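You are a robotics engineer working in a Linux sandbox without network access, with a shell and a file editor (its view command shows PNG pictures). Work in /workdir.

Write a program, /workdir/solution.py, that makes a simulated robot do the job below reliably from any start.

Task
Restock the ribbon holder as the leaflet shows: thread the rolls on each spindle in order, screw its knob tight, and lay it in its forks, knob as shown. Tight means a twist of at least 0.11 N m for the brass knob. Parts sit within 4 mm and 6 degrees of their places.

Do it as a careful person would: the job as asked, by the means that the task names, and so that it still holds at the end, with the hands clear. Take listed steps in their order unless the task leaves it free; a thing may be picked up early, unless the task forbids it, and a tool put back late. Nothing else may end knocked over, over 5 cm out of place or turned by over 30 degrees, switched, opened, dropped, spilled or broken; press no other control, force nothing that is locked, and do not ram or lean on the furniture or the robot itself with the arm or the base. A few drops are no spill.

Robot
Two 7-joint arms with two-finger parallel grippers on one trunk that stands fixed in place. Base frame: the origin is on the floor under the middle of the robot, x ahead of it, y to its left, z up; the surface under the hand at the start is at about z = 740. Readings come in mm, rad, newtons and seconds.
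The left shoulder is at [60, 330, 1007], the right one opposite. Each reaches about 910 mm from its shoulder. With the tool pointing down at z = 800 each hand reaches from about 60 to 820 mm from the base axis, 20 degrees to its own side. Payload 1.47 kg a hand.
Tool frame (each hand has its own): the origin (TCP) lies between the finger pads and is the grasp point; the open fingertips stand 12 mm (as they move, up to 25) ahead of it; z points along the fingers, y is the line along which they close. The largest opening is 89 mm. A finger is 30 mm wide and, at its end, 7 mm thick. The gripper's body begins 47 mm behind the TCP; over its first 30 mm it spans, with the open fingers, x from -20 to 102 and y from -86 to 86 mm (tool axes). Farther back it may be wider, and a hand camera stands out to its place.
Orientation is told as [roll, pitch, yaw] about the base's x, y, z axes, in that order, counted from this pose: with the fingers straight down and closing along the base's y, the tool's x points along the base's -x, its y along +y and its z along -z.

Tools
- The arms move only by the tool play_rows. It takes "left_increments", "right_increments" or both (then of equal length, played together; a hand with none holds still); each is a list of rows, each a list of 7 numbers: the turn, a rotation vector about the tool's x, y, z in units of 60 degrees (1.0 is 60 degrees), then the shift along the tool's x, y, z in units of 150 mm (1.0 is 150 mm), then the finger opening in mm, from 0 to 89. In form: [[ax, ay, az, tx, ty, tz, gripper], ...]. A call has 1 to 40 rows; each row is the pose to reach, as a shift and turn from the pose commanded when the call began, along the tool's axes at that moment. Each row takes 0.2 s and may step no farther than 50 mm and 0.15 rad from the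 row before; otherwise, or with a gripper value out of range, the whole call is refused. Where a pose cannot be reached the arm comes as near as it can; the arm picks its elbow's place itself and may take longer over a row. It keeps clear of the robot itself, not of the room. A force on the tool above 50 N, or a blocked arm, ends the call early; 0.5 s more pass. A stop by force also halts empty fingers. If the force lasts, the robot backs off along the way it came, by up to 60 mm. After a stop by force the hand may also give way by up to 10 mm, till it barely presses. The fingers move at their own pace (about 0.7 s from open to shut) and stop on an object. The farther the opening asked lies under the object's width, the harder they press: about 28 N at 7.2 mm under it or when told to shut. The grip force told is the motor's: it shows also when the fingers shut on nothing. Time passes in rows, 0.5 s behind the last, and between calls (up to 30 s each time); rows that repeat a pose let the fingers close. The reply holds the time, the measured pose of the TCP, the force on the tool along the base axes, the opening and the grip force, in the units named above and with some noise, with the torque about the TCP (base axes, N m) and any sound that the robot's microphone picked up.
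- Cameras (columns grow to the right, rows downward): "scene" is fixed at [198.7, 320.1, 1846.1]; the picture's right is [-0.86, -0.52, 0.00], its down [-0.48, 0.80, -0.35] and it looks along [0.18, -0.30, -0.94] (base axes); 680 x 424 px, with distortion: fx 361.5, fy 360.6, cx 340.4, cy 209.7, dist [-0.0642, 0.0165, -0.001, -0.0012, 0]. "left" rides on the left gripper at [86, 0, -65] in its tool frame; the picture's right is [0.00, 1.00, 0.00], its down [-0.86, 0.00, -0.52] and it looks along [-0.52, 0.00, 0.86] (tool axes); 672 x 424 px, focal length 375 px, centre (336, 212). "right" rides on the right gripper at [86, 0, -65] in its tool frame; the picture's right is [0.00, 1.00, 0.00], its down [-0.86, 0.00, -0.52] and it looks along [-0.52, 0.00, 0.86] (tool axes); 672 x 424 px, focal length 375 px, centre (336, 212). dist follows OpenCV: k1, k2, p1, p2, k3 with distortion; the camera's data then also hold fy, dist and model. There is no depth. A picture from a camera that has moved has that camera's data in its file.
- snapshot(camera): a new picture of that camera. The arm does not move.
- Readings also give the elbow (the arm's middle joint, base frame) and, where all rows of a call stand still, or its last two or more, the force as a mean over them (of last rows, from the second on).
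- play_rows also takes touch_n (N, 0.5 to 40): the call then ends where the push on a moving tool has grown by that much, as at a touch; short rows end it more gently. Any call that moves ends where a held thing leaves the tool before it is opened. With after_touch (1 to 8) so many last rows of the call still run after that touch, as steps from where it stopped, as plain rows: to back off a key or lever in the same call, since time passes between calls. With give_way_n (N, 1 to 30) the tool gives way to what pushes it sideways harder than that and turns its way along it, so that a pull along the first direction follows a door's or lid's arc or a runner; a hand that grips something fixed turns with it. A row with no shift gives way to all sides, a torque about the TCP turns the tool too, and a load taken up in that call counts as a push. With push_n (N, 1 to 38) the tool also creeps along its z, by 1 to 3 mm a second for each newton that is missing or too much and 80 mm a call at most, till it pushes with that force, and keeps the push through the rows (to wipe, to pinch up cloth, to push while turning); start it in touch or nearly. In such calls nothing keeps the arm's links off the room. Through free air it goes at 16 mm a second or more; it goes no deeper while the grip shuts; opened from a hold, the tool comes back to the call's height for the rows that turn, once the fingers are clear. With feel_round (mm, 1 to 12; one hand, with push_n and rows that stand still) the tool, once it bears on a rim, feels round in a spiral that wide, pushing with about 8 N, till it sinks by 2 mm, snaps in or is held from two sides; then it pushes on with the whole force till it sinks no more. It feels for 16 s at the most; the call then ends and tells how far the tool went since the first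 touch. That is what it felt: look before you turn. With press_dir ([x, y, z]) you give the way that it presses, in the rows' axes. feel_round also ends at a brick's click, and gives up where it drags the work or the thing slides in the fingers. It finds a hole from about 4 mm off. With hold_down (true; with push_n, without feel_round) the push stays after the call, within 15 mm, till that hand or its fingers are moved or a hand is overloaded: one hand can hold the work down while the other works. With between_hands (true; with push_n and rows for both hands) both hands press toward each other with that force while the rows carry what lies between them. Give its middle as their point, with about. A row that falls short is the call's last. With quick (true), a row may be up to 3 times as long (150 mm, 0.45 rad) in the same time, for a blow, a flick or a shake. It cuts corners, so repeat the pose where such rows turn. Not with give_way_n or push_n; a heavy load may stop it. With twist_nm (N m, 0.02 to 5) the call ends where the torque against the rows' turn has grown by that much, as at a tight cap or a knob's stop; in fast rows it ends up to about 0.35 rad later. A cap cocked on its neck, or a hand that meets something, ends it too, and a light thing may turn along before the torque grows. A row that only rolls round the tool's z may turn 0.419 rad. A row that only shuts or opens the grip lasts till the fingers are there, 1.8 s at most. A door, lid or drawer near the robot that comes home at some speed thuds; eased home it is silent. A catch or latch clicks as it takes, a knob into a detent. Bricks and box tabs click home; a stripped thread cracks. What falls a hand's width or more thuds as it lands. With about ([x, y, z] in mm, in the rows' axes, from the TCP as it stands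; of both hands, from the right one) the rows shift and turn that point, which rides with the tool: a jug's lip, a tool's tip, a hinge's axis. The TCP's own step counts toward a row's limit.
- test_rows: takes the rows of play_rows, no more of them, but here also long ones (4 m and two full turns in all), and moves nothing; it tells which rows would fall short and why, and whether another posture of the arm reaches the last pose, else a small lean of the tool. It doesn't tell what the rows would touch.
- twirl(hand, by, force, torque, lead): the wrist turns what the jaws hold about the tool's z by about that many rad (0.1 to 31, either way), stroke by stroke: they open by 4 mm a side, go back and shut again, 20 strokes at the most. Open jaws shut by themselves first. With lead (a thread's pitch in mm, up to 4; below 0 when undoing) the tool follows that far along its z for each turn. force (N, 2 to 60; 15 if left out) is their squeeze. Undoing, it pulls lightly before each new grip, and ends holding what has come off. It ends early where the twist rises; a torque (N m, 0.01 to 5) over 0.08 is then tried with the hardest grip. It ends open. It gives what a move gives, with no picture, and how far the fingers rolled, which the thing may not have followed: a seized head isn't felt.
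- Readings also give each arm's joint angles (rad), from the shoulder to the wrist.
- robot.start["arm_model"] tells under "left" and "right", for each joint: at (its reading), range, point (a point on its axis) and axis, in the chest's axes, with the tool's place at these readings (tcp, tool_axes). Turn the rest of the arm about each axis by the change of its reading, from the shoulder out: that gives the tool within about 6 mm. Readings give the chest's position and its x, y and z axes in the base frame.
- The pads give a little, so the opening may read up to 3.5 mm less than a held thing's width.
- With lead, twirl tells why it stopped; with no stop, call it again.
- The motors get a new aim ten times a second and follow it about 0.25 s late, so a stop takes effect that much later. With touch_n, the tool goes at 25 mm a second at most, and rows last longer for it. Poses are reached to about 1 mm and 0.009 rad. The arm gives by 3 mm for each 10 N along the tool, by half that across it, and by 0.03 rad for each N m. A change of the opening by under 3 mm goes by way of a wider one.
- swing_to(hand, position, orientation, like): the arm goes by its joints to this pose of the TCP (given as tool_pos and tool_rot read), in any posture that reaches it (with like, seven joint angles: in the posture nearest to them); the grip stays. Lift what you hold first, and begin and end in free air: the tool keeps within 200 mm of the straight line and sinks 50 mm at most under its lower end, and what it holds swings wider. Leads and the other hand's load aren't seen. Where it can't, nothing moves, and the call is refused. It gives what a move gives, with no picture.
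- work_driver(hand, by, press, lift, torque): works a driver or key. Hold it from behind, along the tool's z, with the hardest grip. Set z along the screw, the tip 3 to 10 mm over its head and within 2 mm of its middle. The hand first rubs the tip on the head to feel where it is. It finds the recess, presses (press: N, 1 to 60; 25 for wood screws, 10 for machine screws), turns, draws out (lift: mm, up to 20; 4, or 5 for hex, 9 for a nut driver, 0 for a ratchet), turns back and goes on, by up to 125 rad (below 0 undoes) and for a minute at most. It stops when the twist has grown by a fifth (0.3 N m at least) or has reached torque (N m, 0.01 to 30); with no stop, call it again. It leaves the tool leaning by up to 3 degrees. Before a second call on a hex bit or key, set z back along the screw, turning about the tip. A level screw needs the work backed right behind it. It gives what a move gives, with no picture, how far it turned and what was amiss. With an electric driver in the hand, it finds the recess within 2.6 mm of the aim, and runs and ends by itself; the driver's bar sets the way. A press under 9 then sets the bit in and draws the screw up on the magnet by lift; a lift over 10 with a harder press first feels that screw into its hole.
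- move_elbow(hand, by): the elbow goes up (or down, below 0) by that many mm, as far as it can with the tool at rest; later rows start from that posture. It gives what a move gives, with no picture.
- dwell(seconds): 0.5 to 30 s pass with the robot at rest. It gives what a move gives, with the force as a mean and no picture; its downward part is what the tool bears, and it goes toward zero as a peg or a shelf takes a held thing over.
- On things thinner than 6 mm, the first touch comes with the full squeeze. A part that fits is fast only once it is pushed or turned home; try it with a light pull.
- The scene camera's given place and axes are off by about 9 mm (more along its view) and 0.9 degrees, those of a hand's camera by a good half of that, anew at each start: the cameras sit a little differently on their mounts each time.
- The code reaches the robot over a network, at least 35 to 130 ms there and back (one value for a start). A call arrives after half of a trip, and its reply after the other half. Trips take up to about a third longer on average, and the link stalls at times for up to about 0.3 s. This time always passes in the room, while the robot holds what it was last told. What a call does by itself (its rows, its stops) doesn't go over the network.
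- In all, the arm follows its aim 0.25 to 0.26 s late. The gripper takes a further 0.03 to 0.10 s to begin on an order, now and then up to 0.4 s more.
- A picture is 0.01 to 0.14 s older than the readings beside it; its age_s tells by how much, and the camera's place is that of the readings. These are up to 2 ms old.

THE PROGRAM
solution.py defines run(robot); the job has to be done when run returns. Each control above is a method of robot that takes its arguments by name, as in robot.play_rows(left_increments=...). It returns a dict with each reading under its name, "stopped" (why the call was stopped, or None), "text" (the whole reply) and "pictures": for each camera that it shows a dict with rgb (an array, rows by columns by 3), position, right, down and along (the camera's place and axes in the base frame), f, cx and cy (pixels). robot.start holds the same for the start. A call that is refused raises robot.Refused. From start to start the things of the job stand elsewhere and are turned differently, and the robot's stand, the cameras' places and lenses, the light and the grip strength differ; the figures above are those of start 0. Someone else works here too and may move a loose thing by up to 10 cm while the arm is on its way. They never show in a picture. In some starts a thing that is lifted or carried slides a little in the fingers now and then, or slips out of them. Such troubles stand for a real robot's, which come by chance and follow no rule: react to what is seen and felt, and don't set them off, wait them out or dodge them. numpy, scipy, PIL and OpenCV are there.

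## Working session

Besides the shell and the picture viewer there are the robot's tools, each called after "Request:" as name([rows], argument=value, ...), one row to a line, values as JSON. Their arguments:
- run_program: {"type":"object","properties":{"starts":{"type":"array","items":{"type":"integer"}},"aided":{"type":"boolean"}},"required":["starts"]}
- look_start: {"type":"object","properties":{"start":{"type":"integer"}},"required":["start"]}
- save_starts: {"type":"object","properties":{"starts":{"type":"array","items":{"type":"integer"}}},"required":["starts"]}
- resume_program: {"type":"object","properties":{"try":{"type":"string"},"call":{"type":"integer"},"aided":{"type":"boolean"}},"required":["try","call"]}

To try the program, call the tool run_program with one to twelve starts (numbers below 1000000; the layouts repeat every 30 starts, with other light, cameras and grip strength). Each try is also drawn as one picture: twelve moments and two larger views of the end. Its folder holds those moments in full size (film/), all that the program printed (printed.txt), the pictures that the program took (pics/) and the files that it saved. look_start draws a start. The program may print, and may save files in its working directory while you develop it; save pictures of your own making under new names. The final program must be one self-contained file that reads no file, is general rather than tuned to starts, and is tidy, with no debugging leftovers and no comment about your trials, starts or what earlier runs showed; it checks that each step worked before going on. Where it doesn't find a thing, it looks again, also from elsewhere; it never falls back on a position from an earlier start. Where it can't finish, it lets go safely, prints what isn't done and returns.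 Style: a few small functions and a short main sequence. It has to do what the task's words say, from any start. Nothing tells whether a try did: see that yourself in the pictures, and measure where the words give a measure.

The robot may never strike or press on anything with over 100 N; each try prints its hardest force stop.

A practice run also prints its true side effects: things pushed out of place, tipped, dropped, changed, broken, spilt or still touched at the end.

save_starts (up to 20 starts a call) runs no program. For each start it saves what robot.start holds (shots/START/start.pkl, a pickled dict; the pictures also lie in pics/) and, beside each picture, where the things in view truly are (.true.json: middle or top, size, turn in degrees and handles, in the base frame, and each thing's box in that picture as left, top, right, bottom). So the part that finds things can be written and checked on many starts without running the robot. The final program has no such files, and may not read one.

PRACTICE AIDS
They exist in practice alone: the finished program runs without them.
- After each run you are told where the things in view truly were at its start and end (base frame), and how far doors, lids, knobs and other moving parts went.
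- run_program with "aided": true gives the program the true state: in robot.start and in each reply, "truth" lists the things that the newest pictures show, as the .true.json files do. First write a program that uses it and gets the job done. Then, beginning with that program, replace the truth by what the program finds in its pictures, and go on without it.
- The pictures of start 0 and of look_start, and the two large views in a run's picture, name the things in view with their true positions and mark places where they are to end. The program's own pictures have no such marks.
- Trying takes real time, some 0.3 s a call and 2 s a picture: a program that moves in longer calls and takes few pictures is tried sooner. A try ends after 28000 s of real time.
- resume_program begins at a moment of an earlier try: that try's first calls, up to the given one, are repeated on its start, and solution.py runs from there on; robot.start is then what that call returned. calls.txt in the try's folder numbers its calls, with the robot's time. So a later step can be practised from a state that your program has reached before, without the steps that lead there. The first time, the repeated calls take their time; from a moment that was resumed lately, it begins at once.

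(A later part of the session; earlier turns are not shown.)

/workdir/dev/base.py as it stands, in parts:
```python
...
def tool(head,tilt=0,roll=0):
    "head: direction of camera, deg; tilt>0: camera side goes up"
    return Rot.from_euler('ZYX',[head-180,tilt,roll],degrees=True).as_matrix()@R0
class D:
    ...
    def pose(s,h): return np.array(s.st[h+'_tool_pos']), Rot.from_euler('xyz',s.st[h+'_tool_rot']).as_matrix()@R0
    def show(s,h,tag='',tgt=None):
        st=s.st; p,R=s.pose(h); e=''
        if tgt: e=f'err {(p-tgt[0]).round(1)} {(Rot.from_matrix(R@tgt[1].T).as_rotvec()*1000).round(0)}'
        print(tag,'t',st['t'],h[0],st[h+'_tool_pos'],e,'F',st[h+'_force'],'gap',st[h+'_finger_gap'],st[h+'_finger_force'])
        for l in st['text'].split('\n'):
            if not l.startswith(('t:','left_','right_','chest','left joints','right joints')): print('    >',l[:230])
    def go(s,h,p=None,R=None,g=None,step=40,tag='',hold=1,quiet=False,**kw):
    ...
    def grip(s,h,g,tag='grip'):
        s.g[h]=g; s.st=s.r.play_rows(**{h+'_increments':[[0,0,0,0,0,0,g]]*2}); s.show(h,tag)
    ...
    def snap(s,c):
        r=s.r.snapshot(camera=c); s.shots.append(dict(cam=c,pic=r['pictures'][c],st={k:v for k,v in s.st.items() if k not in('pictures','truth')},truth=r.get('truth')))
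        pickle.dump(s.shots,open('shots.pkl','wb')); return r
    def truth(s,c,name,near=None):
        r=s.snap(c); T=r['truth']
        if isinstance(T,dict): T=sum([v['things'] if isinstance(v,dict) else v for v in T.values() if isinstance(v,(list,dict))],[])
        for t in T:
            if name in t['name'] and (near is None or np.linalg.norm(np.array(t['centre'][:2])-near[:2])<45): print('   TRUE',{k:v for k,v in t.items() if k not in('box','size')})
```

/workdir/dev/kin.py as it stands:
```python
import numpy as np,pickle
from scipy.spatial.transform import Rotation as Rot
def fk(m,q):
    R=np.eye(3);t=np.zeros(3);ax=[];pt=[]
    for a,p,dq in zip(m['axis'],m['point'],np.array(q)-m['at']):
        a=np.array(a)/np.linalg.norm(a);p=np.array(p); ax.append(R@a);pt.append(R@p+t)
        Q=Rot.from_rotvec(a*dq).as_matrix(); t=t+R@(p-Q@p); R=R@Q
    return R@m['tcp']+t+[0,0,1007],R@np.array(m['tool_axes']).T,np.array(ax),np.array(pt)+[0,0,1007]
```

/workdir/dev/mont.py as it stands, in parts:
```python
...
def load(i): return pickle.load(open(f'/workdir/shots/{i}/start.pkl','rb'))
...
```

Request:
run_program(starts=[3], aided=true)

```text
start 3: the program ran to its end; ended at 110 s after 36 calls; force stops 0; side effects: ribbon rod1 is still touched; picture: runs/008_start3/film.png
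truly, at the start (base frame, mm): silver spindle middle [801.0, -91.0, 831.0], turned 124.0 degrees; narrow ribbon roll middle [475.0, 154.0, 750.0], turned -78.0 degrees; narrow ribbon roll middle [492.0, 336.0, 750.0], turned -84.0 degrees; narrow ribbon roll middle [598.0, 321.0, 750.0], turned 102.0 degrees; narrow ribbon roll middle [480.0, 245.0, 750.0], turned -103.0 degrees; narrow ribbon roll middle [701.0, 338.0, 750.0], turned 60.0 degrees; narrow ribbon roll middle [649.0, 224.0, 750.0], turned -75.0 degrees; narrow ribbon roll middle [735.0, 439.0, 750.0], turned -84.0 degrees; silver spindle middle [439.0, -226.0, 831.0], turned -82.0 degrees; wide ribbon roll middle [665.0, -322.0, 754.0], turned -150.0 degrees; wide ribbon roll middle [476.0, -27.0, 754.0], turned 39.0 degrees; wide ribbon roll middle [524.0, -373.0, 754.0], turned -81.0 degrees; wide ribbon roll middle [537.0, -236.0, 754.0], turned 5.0 degrees; wide ribbon roll middle [734.0, -210.0, 754.0], turned 146.0 degrees; brass knob middle [588.0, 480.0, 756.0], turned -16.0 degrees; brass knob middle [577.0, -119.0, 756.0], turned -174.0 degrees
truly, at the end (base frame, mm): silver spindle middle [801.0, -91.0, 831.0], turned 124.0 degrees; narrow ribbon roll middle [475.0, 154.0, 750.0], turned -78.0 degrees; narrow ribbon roll middle [492.0, 336.0, 750.0], turned -84.0 degrees; narrow ribbon roll middle [598.0, 321.0, 750.0], turned 102.0 degrees; narrow ribbon roll middle [480.0, 245.0, 750.0], turned -103.0 degrees; narrow ribbon roll middle [701.0, 338.0, 750.0], turned 60.0 degrees; narrow ribbon roll middle [649.0, 224.0, 750.0], turned -75.0 degrees; narrow ribbon roll middle [735.0, 439.0, 750.0], turned -84.0 degrees; silver spindle middle [568.0, 12.0, 859.0], turned -87.0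 degrees; wide ribbon roll middle [665.0, -322.0, 754.0], turned -150.0 degrees; wide ribbon roll middle [476.0, -27.0, 754.0], turned 39.0 degrees; wide ribbon roll middle [524.0, -373.0, 754.0], turned -81.0 degrees; wide ribbon roll middle [537.0, -236.0, 754.0], turned 5.0 degrees; wide ribbon roll middle [734.0, -210.0, 754.0], turned 146.0 degrees; brass knob middle [588.0, 480.0, 756.0], turned -16.0 degrees; brass knob middle [577.0, -119.0, 756.0], turned -174.0 degrees
was asked; the commanded pose now lies on the row's line, as far along as the tool got
   TRUE {'name': 'silver spindle', 'centre': [570.0, 15.0, 836.0], 'yaw': -90.0, 'tilt': 0, 'foot_top_z': [744.0, 927.0]}
--- 1.5 0 0
 t 25.9 r [571.2, 15.5, 920.3] err [-0.3  0.5 16.3] [ 3. -1. -0.] F [0.1, -0.1, 0.5] gap 13.3 20.1
    > stopped in row 5 (right hand): the force on the tool changed by as much as was asked; the commanded pose now lies on the row's line, as far along as the tool got
 t 43.1 r [568.5, 17.2, 919.0] err [-2.7  1.7 -1.3] [-12.  -7.  -0.] F [0.7, -3.2, 7.6] gap 13.3 19.8
    > the right tool went since the first touch: [-3.1, 1.6, -1.4]
   TRUE {'name': 'silver spindle', 'centre': [570.0, 16.0, 846.0], 'yaw': -92.0, 'tilt': 2, 'foot_top_z': [754.0, 939.0]}
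--- 0 1.5 0
 t 48.0 r [567.9, 18.3, 919.1] err [-2.1  1.8 15.1] [7. 2. 3.] F [0.9, 0.5, -1.1] gap 13.3 20.1
    > stopped in row 4 (right hand): the force on the tool changed by as much as was asked; the commanded pose now lies on the row's line, as far along as the tool got
 t 65.2 r [572.0, 19.0, 917.7] err [ 4.1  0.7 -1.4] [15.  3. 14.] F [-0.9, 1.5, 5.8] gap 13.3 19.3
    > the right tool went since the first touch: [3.0, 1.0, -1.1]
   TRUE {'name': 'silver spindle', 'centre': [570.0, 20.0, 847.0], 'yaw': -90.0, 'tilt': 3, 'foot_top_z': [754.0, 939.0]}
--- -1 -1 2
 t 69.7 r [568.0, 11.6, 917.6] err [-1.  -2.4 13.6] [-11.   5.  -3.] F [0.4, 0.0, 0.0] gap 13.3 19.7
    > stopped in row 3 (right hand): the force on the tool changed by as much as was asked; the commanded pose now lies on the row's line, as far along as the tool got
 t 86.9 r [568.0, 12.2, 916.0] err [ 0.   0.6 -1.6] [ -1. -14. -16.] F [1.5, 0.1, 7.0] gap 13.3 19.7
    > the right tool went since the first touch: [-0.6, 0.1, -1.6]
   TRUE {'name': 'silver spindle', 'centre': [567.0, 10.0, 846.0], 'yaw': -89.0, 'tilt': 3, 'foot_top_z': [753.0, 939.0]}
--- 0 0 4
 t 91.7 r [569.8, 14.1, 916.2] err [-0.2 -0.9 12.2] [-5. 11. 14.] F [0.4, 1.0, 0.3] gap 13.3 20.1
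    > stopped in row 4 (right hand): the force on the tool changed by as much as was asked; the commanded pose now lies on the row's line, as far along as the tool got
 t 108.9 r [570.3, 14.7, 915.1] err [ 0.5  0.6 -1.1] [ 6. -4.  1.] F [0.1, 1.6, 7.3] gap 13.3 20.1
    > the right tool went since the first touch: [0.1, 0.5, -1.1]
   TRUE {'name': 'silver spindle', 'centre': [568.0, 14.0, 847.0], 'yaw': -87.0, 'tilt': 3, 'foot_top_z': [754.0, 939.0]}
real 121.29132509231567
```

```bash
cd /workdir; R=$(ls -d runs/* | tail -1); head -22 $R/printed.txt
```

```text
 t 11.2 r [439.4, -226.3, 905.5] err [ 0.4 -0.3  0.5] [-0. -3. -4.] F [-0.9, 0.1, -0.4] gap 40.3 0.0
grip t 12.5 r [439.4, -226.2, 905.5]  F [0.6, 1.0, 0.4] gap 13.3 20.2
grip t 13.5 r [439.4, -226.2, 905.5]  F [0.2, 0.9, 0.6] gap 13.3 19.9
--- 0 0 0
 t 21.0 r [570.2, 14.6, 909.4] err [ 0.2 -0.4  5.4] [ 1. -2. -0.] F [-0.7, -0.8, 0.9] gap 13.3 19.8
    > stopped in row 11 (right hand): the force on the tool changed by as much as was asked; the commanded pose now lies on the row's line, as far along as the tool got
   TRUE {'name': 'silver spindle', 'centre': [570.0, 15.0, 836.0], 'yaw': -90.0, 'tilt': 0, 'foot_top_z': [744.0, 927.0]}
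--- 1.5 0 0
 t 25.9 r [571.2, 15.5, 920.3] err [-0.3  0.5 16.3] [ 3. -1. -0.] F [0.1, -0.1, 0.5] gap 13.3 20.1
    > stopped in row 5 (right hand): the force on the tool changed by as much as was asked; the commanded pose now lies on the row's line, as far along as the tool got
 t 43.1 r [568.5, 17.2, 919.0] err [-2.7  1.7 -1.3] [-12.  -7.  -0.] F [0.7, -3.2, 7.6] gap 13.3 19.8
    > the right tool went since the first touch: [-3.1, 1.6, -1.4]
   TRUE {'name': 'silver spindle', 'centre': [570.0, 16.0, 846.0], 'yaw': -92.0, 'tilt': 2, 'foot_top_z': [754.0, 939.0]}
--- 0 1.5 0
 t 48.0 r [567.9, 18.3, 919.1] err [-2.1  1.8 15.1] [7. 2. 3.] F [0.9, 0.5, -1.1] gap 13.3 20.1
    > stopped in row 4 (right hand): the force on the tool changed by as much as was asked; the commanded pose now lies on the row's line, as far along as the tool got
 t 65.2 r [572.0, 19.0, 917.7] err [ 4.1  0.7 -1.4] [15.  3. 14.] F [-0.9, 1.5, 5.8] gap 13.3 19.3
    > the right tool went since the first touch: [3.0, 1.0, -1.1]
   TRUE {'name': 'silver spindle', 'centre': [570.0, 20.0, 847.0], 'yaw': -90.0, 'tilt': 3, 'foot_top_z': [754.0, 939.0]}
--- -1 -1 2
 t 69.7 r [568.0, 11.6, 917.6] err [-1.  -2.4 13.6] [-11.   5.  -3.] F [0.4, 0.0, 0.0] gap 13.3 19.7
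    > stopped in row 3 (right hand): the force on the tool changed by as much as was asked; the commanded pose now lies on the row's line, as far along as the tool got
```

```bash
cd /workdir; cat >> dev/base.py <<'E'
def rows_of(cmd,poses,g):
    p0,Ra=cmd
    return [[*(Rot.from_matrix(Ra.T@R).as_rotvec()/np.radians(60)),*(Ra.T@(p-p0)/150),g] for p,R in poses]
def rz(a): return Rot.from_euler('z',a,degrees=True).as_matrix()
def settle(d,h,p,R,pt,tol=.4):
    for k in range(5):
        pm,Rm=d.pose(h); e=(pm+Rm@pt)-(p+R@pt); w=Rot.from_matrix(Rm@R.T).as_rotvec()
        print('    settle',e.round(2),(w*1e3).round())
        if np.linalg.norm(e[:2])<tol and abs(e[2])<1: break
        Rc=d.cmd[h][1]
        if np.linalg.norm(w)>.009: Rc=Rot.from_rotvec(-w).as_matrix()@Rc; e=pm-p
        d.go(h,d.cmd[h][0]-e*.8,Rc,quiet=1)
def spiral(d,h,push,rad,n=30):
    p,R=d.cmd[h]; k=np.arange(1,n+1); r=rad*np.minimum(k/(n*.7),1); r[-3:]*=[.6,.3,0]; a=k*2*np.pi/8
    poses=[(p+[r[i]*np.cos(a[i]),r[i]*np.sin(a[i]),0],rz(r[i]*np.sin(a[i]*.37))@R) for i in range(n)]
    d.st=d.r.play_rows(**{h+'_increments':rows_of(d.cmd[h],poses,d.g[h])},push_n=push,press_dir=(R.T@-Z).tolist()); d.show(h,'spiral'); d.cmd[h]=d.pose(h)
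E
cat > dev/t5.py <<'E'
def run(robot):
    d=D(robot); t0=time.time(); h='right'
    d.go('left',[400,400,1100],tool(-90),quiet=1)
    d.go(h,[400,-300,1100],tool(90),quiet=1)
    R=tool(38,0)
    d.go(h,[439,-226,1000],R,g=40,quiet=1)
    d.go(h,[439,-226,885],R,step=15)
    d.grip(h,0); pm,Rm=d.pose(h); pt=Rm.T@([439,-226,740]-pm)
    d.go(h,[439,-226,930],R,step=15,quiet=1)
    for dx,dy,da,push in [(1.2,0,0,2),(0,1.2,0,2),(-1,-1,1,3),(0,0,3,3),(-.5,1,-1,3)]:
        R=tool(30+da,0); P=np.array([570+dx,15+dy,0])
        print('---',dx,dy,da)
        d.go(h,P+915*Z,R,quiet=1); d.go(h,P+902.5*Z,R,quiet=1); settle(d,h,P+902.5*Z,R,pt)
        spiral(d,h,push,1.8)
        d.truth(h,'spindle',P)
        d.go(h,d.pose(h)[0]+20*Z,step=10,quiet=1)
    print('real',time.time()-t0)
E
cat dev/base.py dev/t5.py > solution.py
```

```text
(no output)
```

Request:
run_program(starts=[3], aided=true)

```text
start 3: the program ran to its end; ended at 87 s after 53 calls; force stops 0; side effects: ribbon rod1 is still touched; picture: runs/009_start3/film.png
truly, at the start (base frame, mm): silver spindle middle [801.0, -91.0, 831.0], turned 124.0 degrees; narrow ribbon roll middle [475.0, 154.0, 750.0], turned -78.0 degrees; narrow ribbon roll middle [492.0, 336.0, 750.0], turned -84.0 degrees; narrow ribbon roll middle [598.0, 321.0, 750.0], turned 102.0 degrees; narrow ribbon roll middle [480.0, 245.0, 750.0], turned -103.0 degrees; narrow ribbon roll middle [701.0, 338.0, 750.0], turned 60.0 degrees; narrow ribbon roll middle [649.0, 224.0, 750.0], turned -75.0 degrees; narrow ribbon roll middle [735.0, 439.0, 750.0], turned -84.0 degrees; silver spindle middle [439.0, -226.0, 831.0], turned -82.0 degrees; wide ribbon roll middle [665.0, -322.0, 754.0], turned -150.0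 degrees; wide ribbon roll middle [476.0, -27.0, 754.0], turned 39.0 degrees; wide ribbon roll middle [524.0, -373.0, 754.0], turned -81.0 degrees; wide ribbon roll middle [537.0, -236.0, 754.0], turned 5.0 degrees; wide ribbon roll middle [734.0, -210.0, 754.0], turned 146.0 degrees; brass knob middle [588.0, 480.0, 756.0], turned -16.0 degrees; brass knob middle [577.0, -119.0, 756.0], turned -174.0 degrees
truly, at the end (base frame, mm): silver spindle middle [801.0, -91.0, 831.0], turned 124.0 degrees; narrow ribbon roll middle [475.0, 154.0, 750.0], turned -78.0 degrees; narrow ribbon roll middle [492.0, 336.0, 750.0], turned -84.0 degrees; narrow ribbon roll middle [598.0, 321.0, 750.0], turned 102.0 degrees; narrow ribbon roll middle [480.0, 245.0, 750.0], turned -103.0 degrees; narrow ribbon roll middle [701.0, 338.0, 750.0], turned 60.0 degrees; narrow ribbon roll middle [649.0, 224.0, 750.0], turned -75.0 degrees; narrow ribbon roll middle [735.0, 439.0, 750.0], turned -84.0 degrees; silver spindle middle [569.0, 16.0, 864.0], turned -95.0 degrees; wide ribbon roll middle [665.0, -322.0, 754.0], turned -150.0 degrees; wide ribbon roll middle [476.0, -27.0, 754.0], turned 39.0 degrees; wide ribbon roll middle [524.0, -373.0, 754.0], turned -81.0 degrees; wide ribbon roll middle [537.0, -236.0, 754.0], turned 5.0 degrees; wide ribbon roll middle [734.0, -210.0, 754.0], turned 146.0 degrees; brass knob middle [588.0, 480.0, 756.0], turned -16.0 degrees; brass knob middle [577.0, -119.0, 756.0], turned -174.0 degrees
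 t 11.4 r [438.9, -226.2, 885.1] err [-0.1 -0.2  0.1] [-2.  1.  1.] F [0.8, -1.0, 0.7] gap 40.4 0.0
grip t 12.8 r [438.8, -226.1, 885.1]  F [-0.8, -0.5, 0.0] gap 13.3 20.0
--- 1.2 0 0
    settle [0.15 1.25 0.1 ] [ 1. -2.  4.]
    settle [-0.75  0.35 -0.2 ] [ 1. -2.  4.]
    settle [-0.35 -0.55  0.1 ] [ 1. -2.  4.]
    settle [ 0.95 -1.05  0.  ] [ 1. -2.  4.]
    settle [0.55 0.25 0.5 ] [ 1. -2.  4.]
spiral t 28.9 r [570.8, 14.8, 889.1]  F [-1.2, 0.2, -0.3] gap 13.3 19.9
   TRUE {'name': 'silver spindle', 'centre': [571.0, 15.0, 836.0], 'yaw': -92.0, 'tilt': 0, 'foot_top_z': [744.0, 927.0]}
--- 0 1.2 0
    settle [ 0.2 -0.5 -0.8] [ 0.  0. -0.]
    settle [ 0.3 -0.5 -0.3] [ 0.  0. -0.]
    settle [-0.2  0.2  0.6] [ 0.  0. -0.]
spiral t 40.9 r [569.5, 16.5, 898.7]  F [0.8, -0.6, -0.9] gap 12.8 19.4
   TRUE {'name': 'silver spindle', 'centre': [570.0, 16.0, 845.0], 'yaw': -93.0, 'tilt': 1, 'foot_top_z': [753.0, 937.0]}
--- -1 -1 1
    settle [-0.84 -0.5  -0.8 ] [ 3.  8. -1.]
    settle [-1.24  0.5  -0.5 ] [ 3.  8. -1.]
    settle [ 0.86 -0.2   0.5 ] [ 3.  8. -1.]
    settle [ 0.86 -0.2   0.5 ] [ 3.  8. -1.]
    settle [-0.84  0.4   0.2 ] [ 3.  8. -1.]
spiral t 55.8 r [570.5, 14.2, 899.8]  F [-1.1, 1.0, 3.0] gap 12.8 19.9
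   TRUE {'name': 'silver spindle', 'centre': [570.0, 14.0, 847.0], 'yaw': -92.0, 'tilt': 1, 'foot_top_z': [754.0, 939.0]}
--- 0 0 3
    settle [-0.45  0.14 -1.6 ] [ 4. -3. -1.]
    settle [ 0.45 -0.56 -0.5 ] [ 4. -3. -1.]
    settle [0.05 0.54 0.1 ] [ 4. -3. -1.]
    settle [0.05 0.44 0.1 ] [ 4. -3. -1.]
    settle [ 0.55 -0.56 -0.1 ] [ 4. -3. -1.]
spiral t 70.9 r [569.5, 14.4, 888.8]  F [0.3, -0.4, 0.4] gap 12.8 20.1
   TRUE {'name': 'silver spindle', 'centre': [570.0, 14.0, 836.0], 'yaw': -91.0, 'tilt': 0, 'foot_top_z': [744.0, 927.0]}
--- -0.5 1 -1
    settle [ 0.09 -0.49 -0.2 ] [-3.  1.  2.]
    settle [-0.31  0.51 -0.5 ] [-3.  1.  2.]
    settle [ 0.06 -0.76 -0.2 ] [-3.  2.  2.]
    settle [ 0.59  0.91 -0.5 ] [-3.  1.  2.]
    settle [-0.54  0.24 -0.  ] [-3.  2.  2.]
spiral t 85.7 r [569.7, 15.7, 899.7]  F [-0.5, 1.1, 0.0] gap 12.8 19.3
   TRUE {'name': 'silver spindle', 'centre': [569.0, 16.0, 846.0], 'yaw': -95.0, 'tilt': 1, 'foot_top_z': [755.0, 938.0]}
real 86.58839225769043
```

```bash
cd /workdir; R=$(ls -d runs/* | tail -1); head -22 $R/printed.txt
```

```text
 t 11.4 r [438.9, -226.2, 885.1] err [-0.1 -0.2  0.1] [-2.  1.  1.] F [0.8, -1.0, 0.7] gap 40.4 0.0
grip t 12.8 r [438.8, -226.1, 885.1]  F [-0.8, -0.5, 0.0] gap 13.3 20.0
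--- 1.2 0 0
    settle [0.15 1.25 0.1 ] [ 1. -2.  4.]
    settle [-0.75  0.35 -0.2 ] [ 1. -2.  4.]
    settle [-0.35 -0.55  0.1 ] [ 1. -2.  4.]
    settle [ 0.95 -1.05  0.  ] [ 1. -2.  4.]
    settle [0.55 0.25 0.5 ] [ 1. -2.  4.]
spiral t 28.9 r [570.8, 14.8, 889.1]  F [-1.2, 0.2, -0.3] gap 13.3 19.9
   TRUE {'name': 'silver spindle', 'centre': [571.0, 15.0, 836.0], 'yaw': -92.0, 'tilt': 0, 'foot_top_z': [744.0, 927.0]}
--- 0 1.2 0
    settle [ 0.2 -0.5 -0.8] [ 0.  0. -0.]
    settle [ 0.3 -0.5 -0.3] [ 0.  0. -0.]
    settle [-0.2  0.2  0.6] [ 0.  0. -0.]
spiral t 40.9 r [569.5, 16.5, 898.7]  F [0.8, -0.6, -0.9] gap 12.8 19.4
   TRUE {'name': 'silver spindle', 'centre': [570.0, 16.0, 845.0], 'yaw': -93.0, 'tilt': 1, 'foot_top_z': [753.0, 937.0]}
--- -1 -1 1
    settle [-0.84 -0.5  -0.8 ] [ 3.  8. -1.]
    settle [-1.24  0.5  -0.5 ] [ 3.  8. -1.]
    settle [ 0.86 -0.2   0.5 ] [ 3.  8. -1.]
    settle [ 0.86 -0.2   0.5 ] [ 3.  8. -1.]
    settle [-0.84  0.4   0.2 ] [ 3.  8. -1.]
```

```bash
cd /workdir; cat > dev/a1.py <<'E'
import sys; sys.path.insert(0,'/workdir/dev')
from kin import *
import glob
np.set_printoptions(suppress=True,linewidth=200)
m=pickle.load(open('/workdir/shots/3/start.pkl','rb'))['arm_model']
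R0=np.diag([-1.,1,-1])
for f in sorted(glob.glob('/workdir/runs/00[5689]*/shots.pkl')):
  for s in pickle.load(open(f,'rb')):
    h=s['cam'];p=s['pic'];st=s['st']
    Rc=np.array([p['right'],p['down'],p['along']]).T
    pm=np.array(st[h+'_tool_pos']);Rm=Rot.from_euler('xyz',st[h+'_tool_rot']).as_matrix()@R0
    a,b,_,_=fk(m[h],st[h+'_joint angles'])
    N=np.array([[0,1,0],[-.856,0,-.517],[-.517,0,.856]]).T
    print(f[14:17],h,'cam in tool',(Rm.T@(p['position']-pm)).round(1),(Rot.from_matrix(Rm.T@Rc@N.T).as_rotvec()*1e3).round(1),'| in fk',(b.T@(p['position']-a)).round(1),(Rot.from_matrix(b.T@Rc@N.T).as_rotvec()*1e3).round(1),st[h+'_tool_rot'],st[h+'_tool_pos'],st[h+'_joint angles'])
E
python3 dev/a1.py
```

```text
005 right cam in tool [ 86.4  -0.  -65. ] [ 0.8 -1.   0.8] | in fk [ 86.2   0.3 -65.2] [-0.8  0.1  2. ] [3.11, 1.396, 1.534] [450.4, 49.2, 1051.6] [0.909, 0.166, -0.579, 2.335, 2.0, 1.569, -2.496]
005 right cam in tool [ 86.4  -0.2 -65.1] [-1.8  0.5  0. ] | in fk [ 87.   -0.1 -65. ] [ 0.7  1.1 -0.5] [3.115, 1.398, 1.543] [450.2, 49.5, 1051.3] [0.908, 0.168, -0.578, 2.335, 2.0, 1.569, -2.494]
005 right cam in tool [ 86.4  -0.1 -65.1] [-1.8  0.6  0. ] | in fk [ 87.   -0.1 -65. ] [ 0.7  1.2 -0.5] [3.115, 1.398, 1.543] [450.1, 49.5, 1051.3] [0.908, 0.168, -0.578, 2.335, 2.0, 1.569, -2.494]
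005 right cam in tool [ 86.5  -0.1 -65.1] [-1.8  0.6  0. ] | in fk [ 87.1  -0.1 -64.9] [ 0.7  1.2 -0.5] [3.115, 1.398, 1.543] [450.1, 49.5, 1051.3] [0.908, 0.168, -0.578, 2.335, 2.0, 1.569, -2.494]
005 right cam in tool [ 86.4  -0.  -65.1] [0.1 0.6 0. ] | in fk [ 87.   -0.1 -65. ] [ 0.6  1.2 -0.5] [3.117, 1.398, 1.543] [450.1, 49.5, 1051.3] [0.908, 0.168, -0.578, 2.335, 2.0, 1.569, -2.494]
005 right cam in tool [ 86.4   0.1 -64.8] [0.  0.3 0.2] | in fk [ 86.7   0.1 -64.8] [1.  0.8 0.4] [-1.092, 1.566, -2.657] [438.0, -398.4, 860.5] [-0.059, 0.967, -0.813, 1.84, 1.208, 2.356, -2.978]
005 right cam in tool [ 86.4   0.2 -65. ] [-0.1 -0.7  0.8] | in fk [ 86.6   0.1 -65.4] [-0.5  0.5 -0.5] [2.419, 1.565, 0.848] [438.7, -299.1, 840.1] [0.159, 0.885, -0.77, 2.075, 1.332, 2.215, -2.993]
005 right cam in tool [ 86.4  -0.2 -65. ] [-0.4 -0.7  0.1] | in fk [ 86.5  -0.  -64.8] [ 0.6 -0.3 -0.8] [0.0, 1.222, -1.571] [575.9, -169.9, 832.3] [0.555, 0.833, -0.815, 1.894, 1.646, 1.785, -2.56]
005 right cam in tool [ 87.    0.1 -64.7] [-0.   0.5 -0.7] | in fk [ 87.3   0.3 -65.4] [-0.5  0.4 -1.6] [-0.019, 1.48, -1.59] [690.2, -152.6, 850.7] [0.257, 1.145, -0.607, 1.306, 1.883, 1.909, -2.323]
005 right cam in tool [ 86.3  -0.  -64.7] [-1.   0.3  0.6] | in fk [ 86.4   0.1 -64.2] [ 1.  -0.6  1. ] [-0.003, 1.48, -1.574] [690.7, -100.3, 850.1] [0.326, 1.121, -0.562, 1.328, 1.906, 1.82, -2.32]
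006 right cam in tool [ 86.2   0.2 -64.9] [ 1.1  0.4 -0.4] | in fk [ 86.8  -0.5 -65.3] [ 0.3  1.4 -0.9] [0.002, 0.0, -2.473] [438.7, -225.4, 904.6] [0.745, -0.195, -0.466, 2.419, -0.113, 0.901, -0.311]
006 right cam in tool [ 86.5   0.1 -64.8] [ 1.2 -1.  -1.4] | in fk [ 86.2  -0.1 -64.4] [ 0.7 -0.7 -0.1] [-0.005, 0.004, -2.482] [438.3, -225.8, 950.1] [0.735, -0.264, -0.442, 2.339, -0.122, 1.044, -0.293]
006 right cam in tool [ 86.4   0.2 -64.7] [ 0.9 -0.4 -0.9] | in fk [ 86.2   0.2 -64.4] [ 0.8 -0.7 -1.4] [0.002, -0.004, -2.614] [570.7, 13.8, 924.3] [0.845, 0.56, -0.34, 1.426, 0.19, 1.192, -0.045]
006 right cam in tool [ 86.3   0.1 -64.7] [0.4 1.4 0.1] | in fk [ 86.4  -0.4 -65.4] [ 0.9  1.2 -0.5] [0.002, -0.004, -2.613] [571.1, 13.9, 919.6] [0.843, 0.564, -0.337, 1.436, 0.19, 1.178, -0.047]
008 right cam in tool [ 86.3   0.2 -64.8] [ 1.  -0.6 -0.3] | in fk [ 86.    1.3 -64. ] [-0.5 -1.8  1. ] [0.0, 0.002, -2.618] [570.2, 14.6, 909.4] [0.846, 0.565, -0.333, 1.461, 0.195, 1.145, -0.044]
008 right cam in tool [ 86.1   0.1 -64.7] [ 0.3  0.5 -0.7] | in fk [ 85.9   0.1 -64.2] [-0.4 -0.4 -0.7] [0.012, 0.002, -2.618] [568.5, 17.2, 919.0] [0.836, 0.555, -0.311, 1.445, 0.164, 1.166, -0.019]
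008 right cam in tool [ 86.3  -0.3 -65. ] [ 0.4  0.9 -0.5] | in fk [ 86.4  -0.8 -64.9] [ 0.1  1.1 -0.7] [-0.022, 0.007, -2.601] [572.0, 19.0, 917.7] [0.792, 0.56, -0.271, 1.436, 0.18, 1.161, -0.051]
008 right cam in tool [ 85.9   0.1 -64.8] [ 0.7 -1.   0.5] | in fk [ 85.9  -0.3 -64.8] [ 1.3 -0.9 -1. ] [0.015, 0.002, -2.602] [568.0, 12.2, 916.0] [0.794, 0.539, -0.258, 1.471, 0.127, 1.148, -0.019]
008 right cam in tool [ 85.8   0.6 -65. ] [3.3 1.5 1.9] | in fk [ 85.9  -0.5 -64.6] [3.9 1.2 1.6] [-0.005, -0.005, -2.533] [570.3, 14.7, 915.1] [0.752, 0.553, -0.215, 1.443, 0.127, 1.164, -0.091]
009 right cam in tool [ 86.4   0.2 -64.7] [ 0.4  0.9 -0.2] | in fk [ 86.4   0.7 -64.1] [-0.5 -0.7 -0.5] [0.0, -0.002, -2.618] [570.8, 14.8, 889.1] [0.845, 0.588, -0.33, 1.485, 0.204, 1.103, -0.049]
009 right cam in tool [ 86.1   0.1 -64.8] [ 0.8 -1.  -1.2] | in fk [ 85.7   1.5 -63.7] [-1.  -2.4  1.6] [0.005, 0.009, -2.62] [569.5, 16.5, 898.7] [0.845, 0.569, -0.321, 1.485, 0.187, 1.108, -0.035]
009 right cam in tool [ 86.3   0.3 -64.7] [ 0.3 -0.6  0.2] | in fk [ 86.   -0.6 -63.9] [ 1.1 -1.  -0.9] [-0.005, -0.009, -2.599] [570.5, 14.2, 899.8] [0.817, 0.579, -0.302, 1.459, 0.185, 1.14, -0.059]
009 right cam in tool [ 86.2   0.  -64.8] [ 0.3 -0.9 -0.9] | in fk [ 85.8   0.1 -64. ] [-0.7 -1.  -1.2] [0.002, 0.004, -2.564] [569.5, 14.4, 888.8] [0.812, 0.574, -0.283, 1.499, 0.171, 1.089, -0.084]
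009 right cam in tool [ 86.2   0.1 -64.8] [-0.5  0.9 -1. ] | in fk [ 86.1   1.1 -64.9] [ 0.4 -0.2  1.6] [-0.007, -0.004, -2.636] [569.7, 15.7, 899.7] [0.806, 0.572, -0.279, 1.47, 0.173, 1.126, -0.014]
```

```bash
cd /workdir; cat >> dev/base.py <<'E'
def play(d,h,poses,tag='',**kw):
    d.st=d.r.play_rows(**{h+'_increments':rows_of(d.cmd[h],poses,d.g[h])},**kw); d.show(h,tag,poses[-1]); d.cmd[h]=d.pose(h) if d.st['stopped'] else poses[-1]
def seat(d,h,S,R,pt,al=8):
    "S rim centre"
    us=[np.array([np.cos(a),np.sin(a),0]) for a in np.radians(np.arange(30,390,60))]
    u=max(us,key=lambda u:u@R[:,1]); ax=np.cross(Z,u)
    def at(off,z,a):
        Q=Rot.from_rotvec(ax*np.radians(a)).as_matrix()
        return S+u*(20+off)+Z*z-Q@(u*20+R@pt),Q@R
    d.go(h,*at(-2.5,10,al),quiet=1); d.go(h,*at(-2.5,2,al),quiet=1)
    d.go(h,*at(-2.5,-6,al),step=1.5,touch_n=2,tag='touch')
    pm,Rm=d.pose(h); z=(pm+Rm@(pt+R.T@u*20))[2]-S[2]; print('   edge depth',z)
    play(d,h,[at(o,z,al) for o in (-1,.5,2)]+[at(2,z,a) for a in np.linspace(al,0,7)]+[at(2,z-1.5,0),at(0,z-2,0)],'right up')
    d.go(h,*at(0,-15,0),step=2,touch_n=4,tag='down')
E
cat > dev/t6.py <<'E'
def run(robot):
    d=D(robot); t0=time.time(); h='right'
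    d.go('left',[400,400,1100],tool(-90),quiet=1)
    d.go(h,[400,-300,1100],tool(90),quiet=1)
    R=tool(38,0)
    d.go(h,[439,-226,1000],R,g=40,quiet=1)
    d.go(h,[439,-226,885],R,step=15)
    d.grip(h,0); pm,Rm=d.pose(h); pt=Rm.T@([439,-226,740]-pm)
    d.go(h,[439,-226,930],R,step=15,quiet=1)
    for dx,dy,da in [(1.2,0,0),(0,1.2,0),(-1,-1,1),(0,0,2),(-1,1,-1),(1,-1,0)]:
        R=tool(30+da,0); P=np.array([570+dx,15+dy,756])
        print('---',dx,dy,da)
        seat(d,h,P,R,pt)
        d.truth(h,'spindle',P)
        d.go(h,d.pose(h)[0]+20*Z,step=10,quiet=1)
    print('real',time.time()-t0)
E
sed -i 's/print(.    >.,l\[:230\])/print("    >",l[:110] if l.startswith("stopped") else l[:400])/' dev/base.py
cat dev/base.py dev/t6.py > solution.py
```

```text
(no output)
```

Request:
run_program(starts=[3], aided=true)

```text
start 3: the program ran to its end; ended at 77 s after 48 calls; force stops 0; side effects: ribbon rod1 is still touched; picture: runs/010_start3/film.png
truly, at the start (base frame, mm): silver spindle middle [801.0, -91.0, 831.0], turned 124.0 degrees; narrow ribbon roll middle [475.0, 154.0, 750.0], turned -78.0 degrees; narrow ribbon roll middle [492.0, 336.0, 750.0], turned -84.0 degrees; narrow ribbon roll middle [598.0, 321.0, 750.0], turned 102.0 degrees; narrow ribbon roll middle [480.0, 245.0, 750.0], turned -103.0 degrees; narrow ribbon roll middle [701.0, 338.0, 750.0], turned 60.0 degrees; narrow ribbon roll middle [649.0, 224.0, 750.0], turned -75.0 degrees; narrow ribbon roll middle [735.0, 439.0, 750.0], turned -84.0 degrees; silver spindle middle [439.0, -226.0, 831.0], turned -82.0 degrees; wide ribbon roll middle [665.0, -322.0, 754.0], turned -150.0 degrees; wide ribbon roll middle [476.0, -27.0, 754.0], turned 39.0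 degrees; wide ribbon roll middle [524.0, -373.0, 754.0], turned -81.0 degrees; wide ribbon roll middle [537.0, -236.0, 754.0], turned 5.0 degrees; wide ribbon roll middle [734.0, -210.0, 754.0], turned 146.0 degrees; brass knob middle [588.0, 480.0, 756.0], turned -16.0 degrees; brass knob middle [577.0, -119.0, 756.0], turned -174.0 degrees
truly, at the end (base frame, mm): silver spindle middle [801.0, -91.0, 831.0], turned 124.0 degrees; narrow ribbon roll middle [475.0, 154.0, 750.0], turned -78.0 degrees; narrow ribbon roll middle [492.0, 336.0, 750.0], turned -84.0 degrees; narrow ribbon roll middle [598.0, 321.0, 750.0], turned 102.0 degrees; narrow ribbon roll middle [480.0, 245.0, 750.0], turned -103.0 degrees; narrow ribbon roll middle [701.0, 338.0, 750.0], turned 60.0 degrees; narrow ribbon roll middle [649.0, 224.0, 750.0], turned -75.0 degrees; narrow ribbon roll middle [735.0, 439.0, 750.0], turned -84.0 degrees; silver spindle middle [571.0, 15.0, 856.0], turned -92.0 degrees; wide ribbon roll middle [665.0, -322.0, 754.0], turned -150.0 degrees; wide ribbon roll middle [476.0, -27.0, 754.0], turned 39.0 degrees; wide ribbon roll middle [524.0, -373.0, 754.0], turned -81.0 degrees; wide ribbon roll middle [537.0, -236.0, 754.0], turned 5.0 degrees; wide ribbon roll middle [734.0, -210.0, 754.0], turned 146.0 degrees; brass knob middle [588.0, 480.0, 756.0], turned -16.0 degrees; brass knob middle [577.0, -119.0, 756.0], turned -174.0 degrees
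121003402
right up t 42.7 r [568.3, 12.8, 895.1] err [-0.  -0.9 -0.7] [-3.  1. -0.] F [1.6, 0.1, -1.6] gap 13.3 19.9
down t 44.5 r [569.7, 14.2, 889.5] err [1.4 0.5 3.4] [-4.  3.  2.] F [-0.5, -0.7, -1.6] gap 13.3 19.9
    > stopped in row 6 (right hand): the force on the tool changed by as much as was asked; the commanded pose now l
   TRUE {'name': 'silver spindle', 'centre': [570.0, 14.0, 836.0], 'yaw': -91.0, 'tilt': 0, 'foot_top_z': [744.0, 927.0]}
--- 0 0 2
touch t 50.0 r [585.1, 5.6, 899.0] err [ 0.3 -0.1  2.5] [ 2. -6.  1.] F [0.4, -0.8, -0.7] gap 12.8 19.7
    > stopped in row 6 (right hand): the force on the tool changed by as much as was asked; the commanded pose now l
   edge depth -3.5226111221887777
right up t 53.0 r [569.2, 14.9, 896.4] err [-0.1  0.2  0.8] [-1.  2.  0.] F [-0.3, -0.6, -1.4] gap 12.8 20.2
down t 55.0 r [569.9, 15.1, 889.4] err [0.6 0.4 3.3] [1. 3. 2.] F [0.3, -0.6, 0.0] gap 12.8 19.4
    > stopped in row 6 (right hand): the force on the tool changed by as much as was asked; the commanded pose now l
   TRUE {'name': 'silver spindle', 'centre': [570.0, 15.0, 835.0], 'yaw': -90.0, 'tilt': 0, 'foot_top_z': [744.0, 927.0]}
--- -1 1 -1
touch t 60.6 r [569.0, -1.9, 899.3] err [0.7 0.3 2.9] [-5. -1. -3.] F [0.2, 0.2, -0.2] gap 12.8 19.8
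    > stopped in row 7 (right hand): the force on the tool changed by as much as was asked; the commanded pose now l
   edge depth -3.132989823328444
right up t 63.6 r [568.2, 15.2, 895.7] err [-0.1 -0.5 -0.3] [-3. -2. -2.] F [1.0, -1.6, -1.2] gap 12.8 19.8
down t 65.4 r [569.0, 15.3, 889.6] err [ 0.7 -0.4  3.5] [-0. -4. -2.] F [1.1, -1.0, -0.5] gap 13.3 20.2
    > stopped in row 6 (right hand): the force on the tool changed by as much as was asked; the commanded pose now l
   TRUE {'name': 'silver spindle', 'centre': [569.0, 15.0, 836.0], 'yaw': -93.0, 'tilt': 0, 'foot_top_z': [744.0, 927.0]}
--- 1 -1 0
touch t 71.1 r [585.6, 5.6, 896.7] err [-0.2  0.8  0.2] [-3.  1. -1.] F [0.3, -0.8, -2.1] gap 12.6 20.1
   edge depth -5.832788950105282
right up t 74.1 r [570.1, 13.1, 893.2] err [-0.2 -0.6 -0.1] [ 2. -1.  3.] F [-0.3, 1.3, -1.7] gap 13.3 20.1
down t 75.6 r [570.8, 14.2, 889.7] err [0.5 0.5 3.6] [-0.  2.  3.] F [0.4, -0.1, 0.1] gap 13.3 19.8
    > stopped in row 5 (right hand): the force on the tool changed by as much as was asked; the commanded pose now l
   TRUE {'name': 'silver spindle', 'centre': [571.0, 15.0, 836.0], 'yaw': -92.0, 'tilt': 0, 'foot_top_z': [744.0, 927.0]}
real 90.94571256637573
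```

```bash
cd /workdir; R=$(ls -d runs/* | tail -1); head -26 $R/printed.txt | grep -v stopped
```

```text
 t 11.4 r [438.6, -226.2, 885.1] err [-0.4 -0.2  0.1] [-1.  2.  3.] F [0.8, -1.0, 0.6] gap 40.4 0.0
grip t 12.8 r [438.6, -226.2, 885.1]  F [-0.7, -0.6, 0.0] gap 13.3 20.0
--- 1.2 0 0
touch t 19.3 r [586.1, 5.5, 896.8] err [ 0.1 -0.3  0.3] [-3.  0.  3.] F [-0.1, -1.0, -1.7] gap 13.3 20.3
   edge depth -5.732528211216504
right up t 22.3 r [571.4, 14.5, 893.8] err [ 0.9 -0.2  0.4] [-1. -3. -0.] F [-0.9, -0.3, -0.6] gap 13.3 19.8
down t 24.0 r [571.9, 14.7, 889.6] err [ 1.4 -0.   3.5] [-2. -1. -0.] F [0.3, -0.6, 0.9] gap 13.3 20.0
   TRUE {'name': 'silver spindle', 'centre': [571.0, 15.0, 836.0], 'yaw': -91.0, 'tilt': 1, 'foot_top_z': [744.0, 928.0]}
--- 0 1.2 0
touch t 29.5 r [585.3, 7.2, 899.1] err [0.5 0.2 2.6] [-2. -1.  1.] F [0.7, -0.3, -0.1] gap 13.3 19.8
   edge depth -3.4321209398115116
right up t 32.5 r [568.7, 15.4, 895.9] err [-0.6 -0.5  0.2] [-1. -3. -2.] F [0.5, -0.4, -1.2] gap 13.3 20.1
down t 34.3 r [569.7, 16.0, 889.4] err [0.4 0.1 3.3] [ 0.  0. -2.] F [0.8, -0.6, 0.5] gap 13.3 19.6
   TRUE {'name': 'silver spindle', 'centre': [570.0, 16.0, 836.0], 'yaw': -92.0, 'tilt': 0, 'foot_top_z': [744.0, 927.0]}
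--- -1 -1 1
touch t 39.8 r [583.6, 4.6, 899.2] err [-0.2 -0.2  2.7] [ 1.  1. -3.] F [1.0, 0.1, 0.2] gap 13.3 19.9
   edge depth -3.329918121003402
right up t 42.7 r [568.3, 12.8, 895.1] err [-0.  -0.9 -0.7] [-3.  1. -0.] F [1.6, 0.1, -1.6] gap 13.3 19.9
down t 44.5 r [569.7, 14.2, 889.5] err [1.4 0.5 3.4] [-4.  3.  2.] F [-0.5, -0.7, -1.6] gap 13.3 19.9
   TRUE {'name': 'silver spindle', 'centre': [570.0, 14.0, 836.0], 'yaw': -91.0, 'tilt': 0, 'foot_top_z': [744.0, 927.0]}
--- 0 0 2
```

```bash
cd /workdir; tail -4 runs/010_start3/calls.txt; cat >> dev/base.py <<'E'
def tip(g): return 12-42.04+np.sqrt(55**2-(35.47-(89-g)/2)**2)
def grasp_pose(c,head,tilt,w):
    R=tool(head,tilt); t=np.radians(tilt); hd=np.array([np.cos(np.radians(head)),np.sin(np.radians(head)),0])
    tipc=np.array([c[0],c[1],743+15*abs(np.sin(t))])+hd*6*np.sin(t)
    return tipc-R[:,2]*tip(w),R
E
cat > dev/t7.py <<'E'
def run(robot):
    d=D(robot); t0=time.time(); h='right'
    d.grip(h,40); d.go(h,d.pose(h)[0]+120*Z,quiet=1); d.truth(h,'spindle',np.array([570,15])); d.go(h,[400,-350,1100],quiet=1)
    h='left'; S=np.array([570.3,14.6,927])
    for c,head,tilt,depth in [((475,154),-30,0,45),((492,336),0,35,105),((598,321),0,35,105),((480,245),0,20,55),((701,338),0,30,60),((649,224),0,10,40),((735,439),0,30,25)]:
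        print('--',c,tilt)
        p,R=grasp_pose(c,head,tilt,52)
        d.go(h,[p[0],p[1],1000],R,g=70,quiet=1); d.go(h,p+30*Z,quiet=1); d.go(h,p,step=10); d.grip(h,0)
        pm,Rm=d.pose(h); pt=Rm.T@([*c,750]-pm)
        d.go(h,[p[0],p[1],980],quiet=1)
        R=tool(-32,tilt); d.go(h,S+40*Z-R@pt,R,quiet=1); d.go(h,S+15*Z-R@pt,R,tag='hover')
        if tilt in(0,35): d.snap(h)
        d.go(h,S-depth*Z-R@pt,R,step=5,touch_n=4,tag='thread')
        d.grip(h,66); d.go(h,S+50*Z-R@pt,quiet=1)
    d.truth(h,'',S)
    c=(588,480); R=tool(0,0); p=np.array([*c,758+tip(32)])
    d.go(h,[p[0],p[1],1000],R,g=50,quiet=1); d.go(h,p+30*Z,quiet=1); d.go(h,p,step=10); d.grip(h,0)
    pm,Rm=d.pose(h); pt=Rm.T@([*c,740]-pm)
    d.go(h,[p[0],p[1],1000],quiet=1)
    R=tool(-32,0); d.go(h,S+20*Z-R@pt,R,quiet=1); d.go(h,S+4*Z-R@pt,R,tag='hover'); d.snap(h)
    d.go(h,S-10*Z-R@pt,R,step=1.5,touch_n=3,tag='on'); d.truth(h,'',S)
    print('real',time.time()-t0)
E
cat dev/base.py dev/t7.py > solution.py
```

```text
45 74.1 s play_rows
46 75.6 s play_rows
47 75.7 s snapshot
48 77.1 s play_rows
```

Request:
resume_program(try="010_start3", call=46, aided=true)

```text
start 3: the program ran to its end; ended at 236 s after 88 calls; force stops 0; side effects: ribbon knob0 is still touched; picture: runs/011_start3/film.png
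truly, at the start (base frame, mm): silver spindle middle [801.0, -91.0, 831.0], turned 124.0 degrees; narrow ribbon roll middle [475.0, 154.0, 750.0], turned -78.0 degrees; narrow ribbon roll middle [492.0, 336.0, 750.0], turned -84.0 degrees; narrow ribbon roll middle [598.0, 321.0, 750.0], turned 102.0 degrees; narrow ribbon roll middle [480.0, 245.0, 750.0], turned -103.0 degrees; narrow ribbon roll middle [701.0, 338.0, 750.0], turned 60.0 degrees; narrow ribbon roll middle [649.0, 224.0, 750.0], turned -75.0 degrees; narrow ribbon roll middle [735.0, 439.0, 750.0], turned -84.0 degrees; silver spindle middle [439.0, -226.0, 831.0], turned -82.0 degrees; wide ribbon roll middle [665.0, -322.0, 754.0], turned -150.0 degrees; wide ribbon roll middle [476.0, -27.0, 754.0], turned 39.0 degrees; wide ribbon roll middle [524.0, -373.0, 754.0], turned -81.0 degrees; wide ribbon roll middle [537.0, -236.0, 754.0], turned 5.0 degrees; wide ribbon roll middle [734.0, -210.0, 754.0], turned 146.0 degrees; brass knob middle [588.0, 480.0, 756.0], turned -16.0 degrees; brass knob middle [577.0, -119.0, 756.0], turned -174.0 degrees
truly, at the end (base frame, mm): silver spindle middle [801.0, -91.0, 831.0], turned 124.0 degrees; narrow ribbon roll middle [571.0, 15.0, 782.0], turned -86.0 degrees; narrow ribbon roll middle [571.0, 15.0, 801.0], turned -116.0 degrees; narrow ribbon roll middle [571.0, 13.0, 821.0], turned 70.0 degrees; narrow ribbon roll middle [570.0, 14.0, 840.0], turned -133.0 degrees; narrow ribbon roll middle [672.0, 421.0, 750.0], turned 56.0 degrees; narrow ribbon roll middle [569.0, 15.0, 860.0], turned -112.0 degrees; narrow ribbon roll middle [570.0, 14.0, 880.0], turned -114.0 degrees; silver spindle middle [570.0, 15.0, 835.0], turned -91.0 degrees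; wide ribbon roll middle [665.0, -322.0, 754.0], turned -150.0 degrees; wide ribbon roll middle [476.0, -27.0, 754.0], turned 39.0 degrees; wide ribbon roll middle [524.0, -373.0, 754.0], turned -81.0 degrees; wide ribbon roll middle [734.0, -210.0, 754.0], turned 146.0 degrees; brass knob middle [572.0, 17.0, 943.0], turned -47.0 degrees; brass knob middle [577.0, -119.0, 756.0], turned -174.0 degrees; leaflet middle [979.0, 91.0, 873.0], turned -91.0 degrees
.] F [-0.2, -0.5, -0.2] gap 51.5 19.5
grip t 219.0 l [561.8, 20.6, 921.5]  F [-0.3, -0.6, -0.5] gap 65.9 0.0
   TRUE {'name': 'narrow ribbon roll', 'centre': [571.0, 15.0, 782.0], 'yaw': -86.0, 'tilt': 0, 'foot_top_z': [772.0, 791.0]}
   TRUE {'name': 'narrow ribbon roll', 'centre': [571.0, 15.0, 801.0], 'yaw': -116.0, 'tilt': 0, 'foot_top_z': [791.0, 811.0]}
   TRUE {'name': 'narrow ribbon roll', 'centre': [571.0, 13.0, 821.0], 'yaw': 70.0, 'tilt': 0, 'foot_top_z': [811.0, 831.0]}
   TRUE {'name': 'narrow ribbon roll', 'centre': [570.0, 14.0, 840.0], 'yaw': -133.0, 'tilt': 0, 'foot_top_z': [831.0, 850.0]}
   TRUE {'name': 'narrow ribbon roll', 'centre': [569.0, 15.0, 860.0], 'yaw': -112.0, 'tilt': 0, 'foot_top_z': [850.0, 870.0]}
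   TRUE {'name': 'narrow ribbon roll', 'centre': [570.0, 14.0, 880.0], 'yaw': -114.0, 'tilt': 0, 'foot_top_z': [870.0, 889.0]}
   TRUE {'name': 'silver spindle', 'centre': [570.0, 15.0, 835.0], 'yaw': -91.0, 'tilt': 0, 'foot_top_z': [744.0, 927.0]}
 t 226.9 l [587.8, 481.5, 783.8] err [-0.2  1.5  1.3] [4. 5. 0.] F [-0.4, -0.2, 0.9] gap 49.8 0.1
grip t 228.3 l [587.7, 481.5, 783.9]  F [0.1, 0.0, -0.1] gap 31.4 19.9
hover t 234.6 l [570.1, 17.3, 974.1] err [-0.6  1.1 -0.8] [1. 5. 2.] F [0.4, 0.3, -1.6] gap 31.4 19.7
on t 236.3 l [571.8, 17.0, 971.0] err [ 1.1  0.8 10.1] [2. 7. 2.] F [-1.1, 0.7, 0.9] gap 31.4 20.2
    > stopped in row 5 (left hand): the force on the tool changed by as much as was asked; the commanded pose now li
   TRUE {'name': 'narrow ribbon roll', 'centre': [571.0, 15.0, 782.0], 'yaw': -86.0, 'tilt': 0, 'foot_top_z': [772.0, 792.0]}
   TRUE {'name': 'narrow ribbon roll', 'centre': [571.0, 15.0, 801.0], 'yaw': -116.0, 'tilt': 0, 'foot_top_z': [791.0, 811.0]}
   TRUE {'name': 'narrow ribbon roll', 'centre': [571.0, 13.0, 821.0], 'yaw': 70.0, 'tilt': 0, 'foot_top_z': [811.0, 831.0]}
   TRUE {'name': 'narrow ribbon roll', 'centre': [570.0, 14.0, 840.0], 'yaw': -133.0, 'tilt': 0, 'foot_top_z': [831.0, 850.0]}
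   TRUE {'name': 'narrow ribbon roll', 'centre': [569.0, 15.0, 860.0], 'yaw': -112.0, 'tilt': 0, 'foot_top_z': [850.0, 870.0]}
   TRUE {'name': 'narrow ribbon roll', 'centre': [570.0, 14.0, 880.0], 'yaw': -114.0, 'tilt': 0, 'foot_top_z': [870.0, 889.0]}
   TRUE {'name': 'silver spindle', 'centre': [570.0, 15.0, 835.0], 'yaw': -91.0, 'tilt': 0, 'foot_top_z': [744.0, 927.0]}
   TRUE {'name': 'brass knob', 'centre': [572.0, 17.0, 943.0], 'yaw': -47.0, 'tilt': 0, 'foot_top_z': [927.0, 960.0]}
real 160.20920324325562
```

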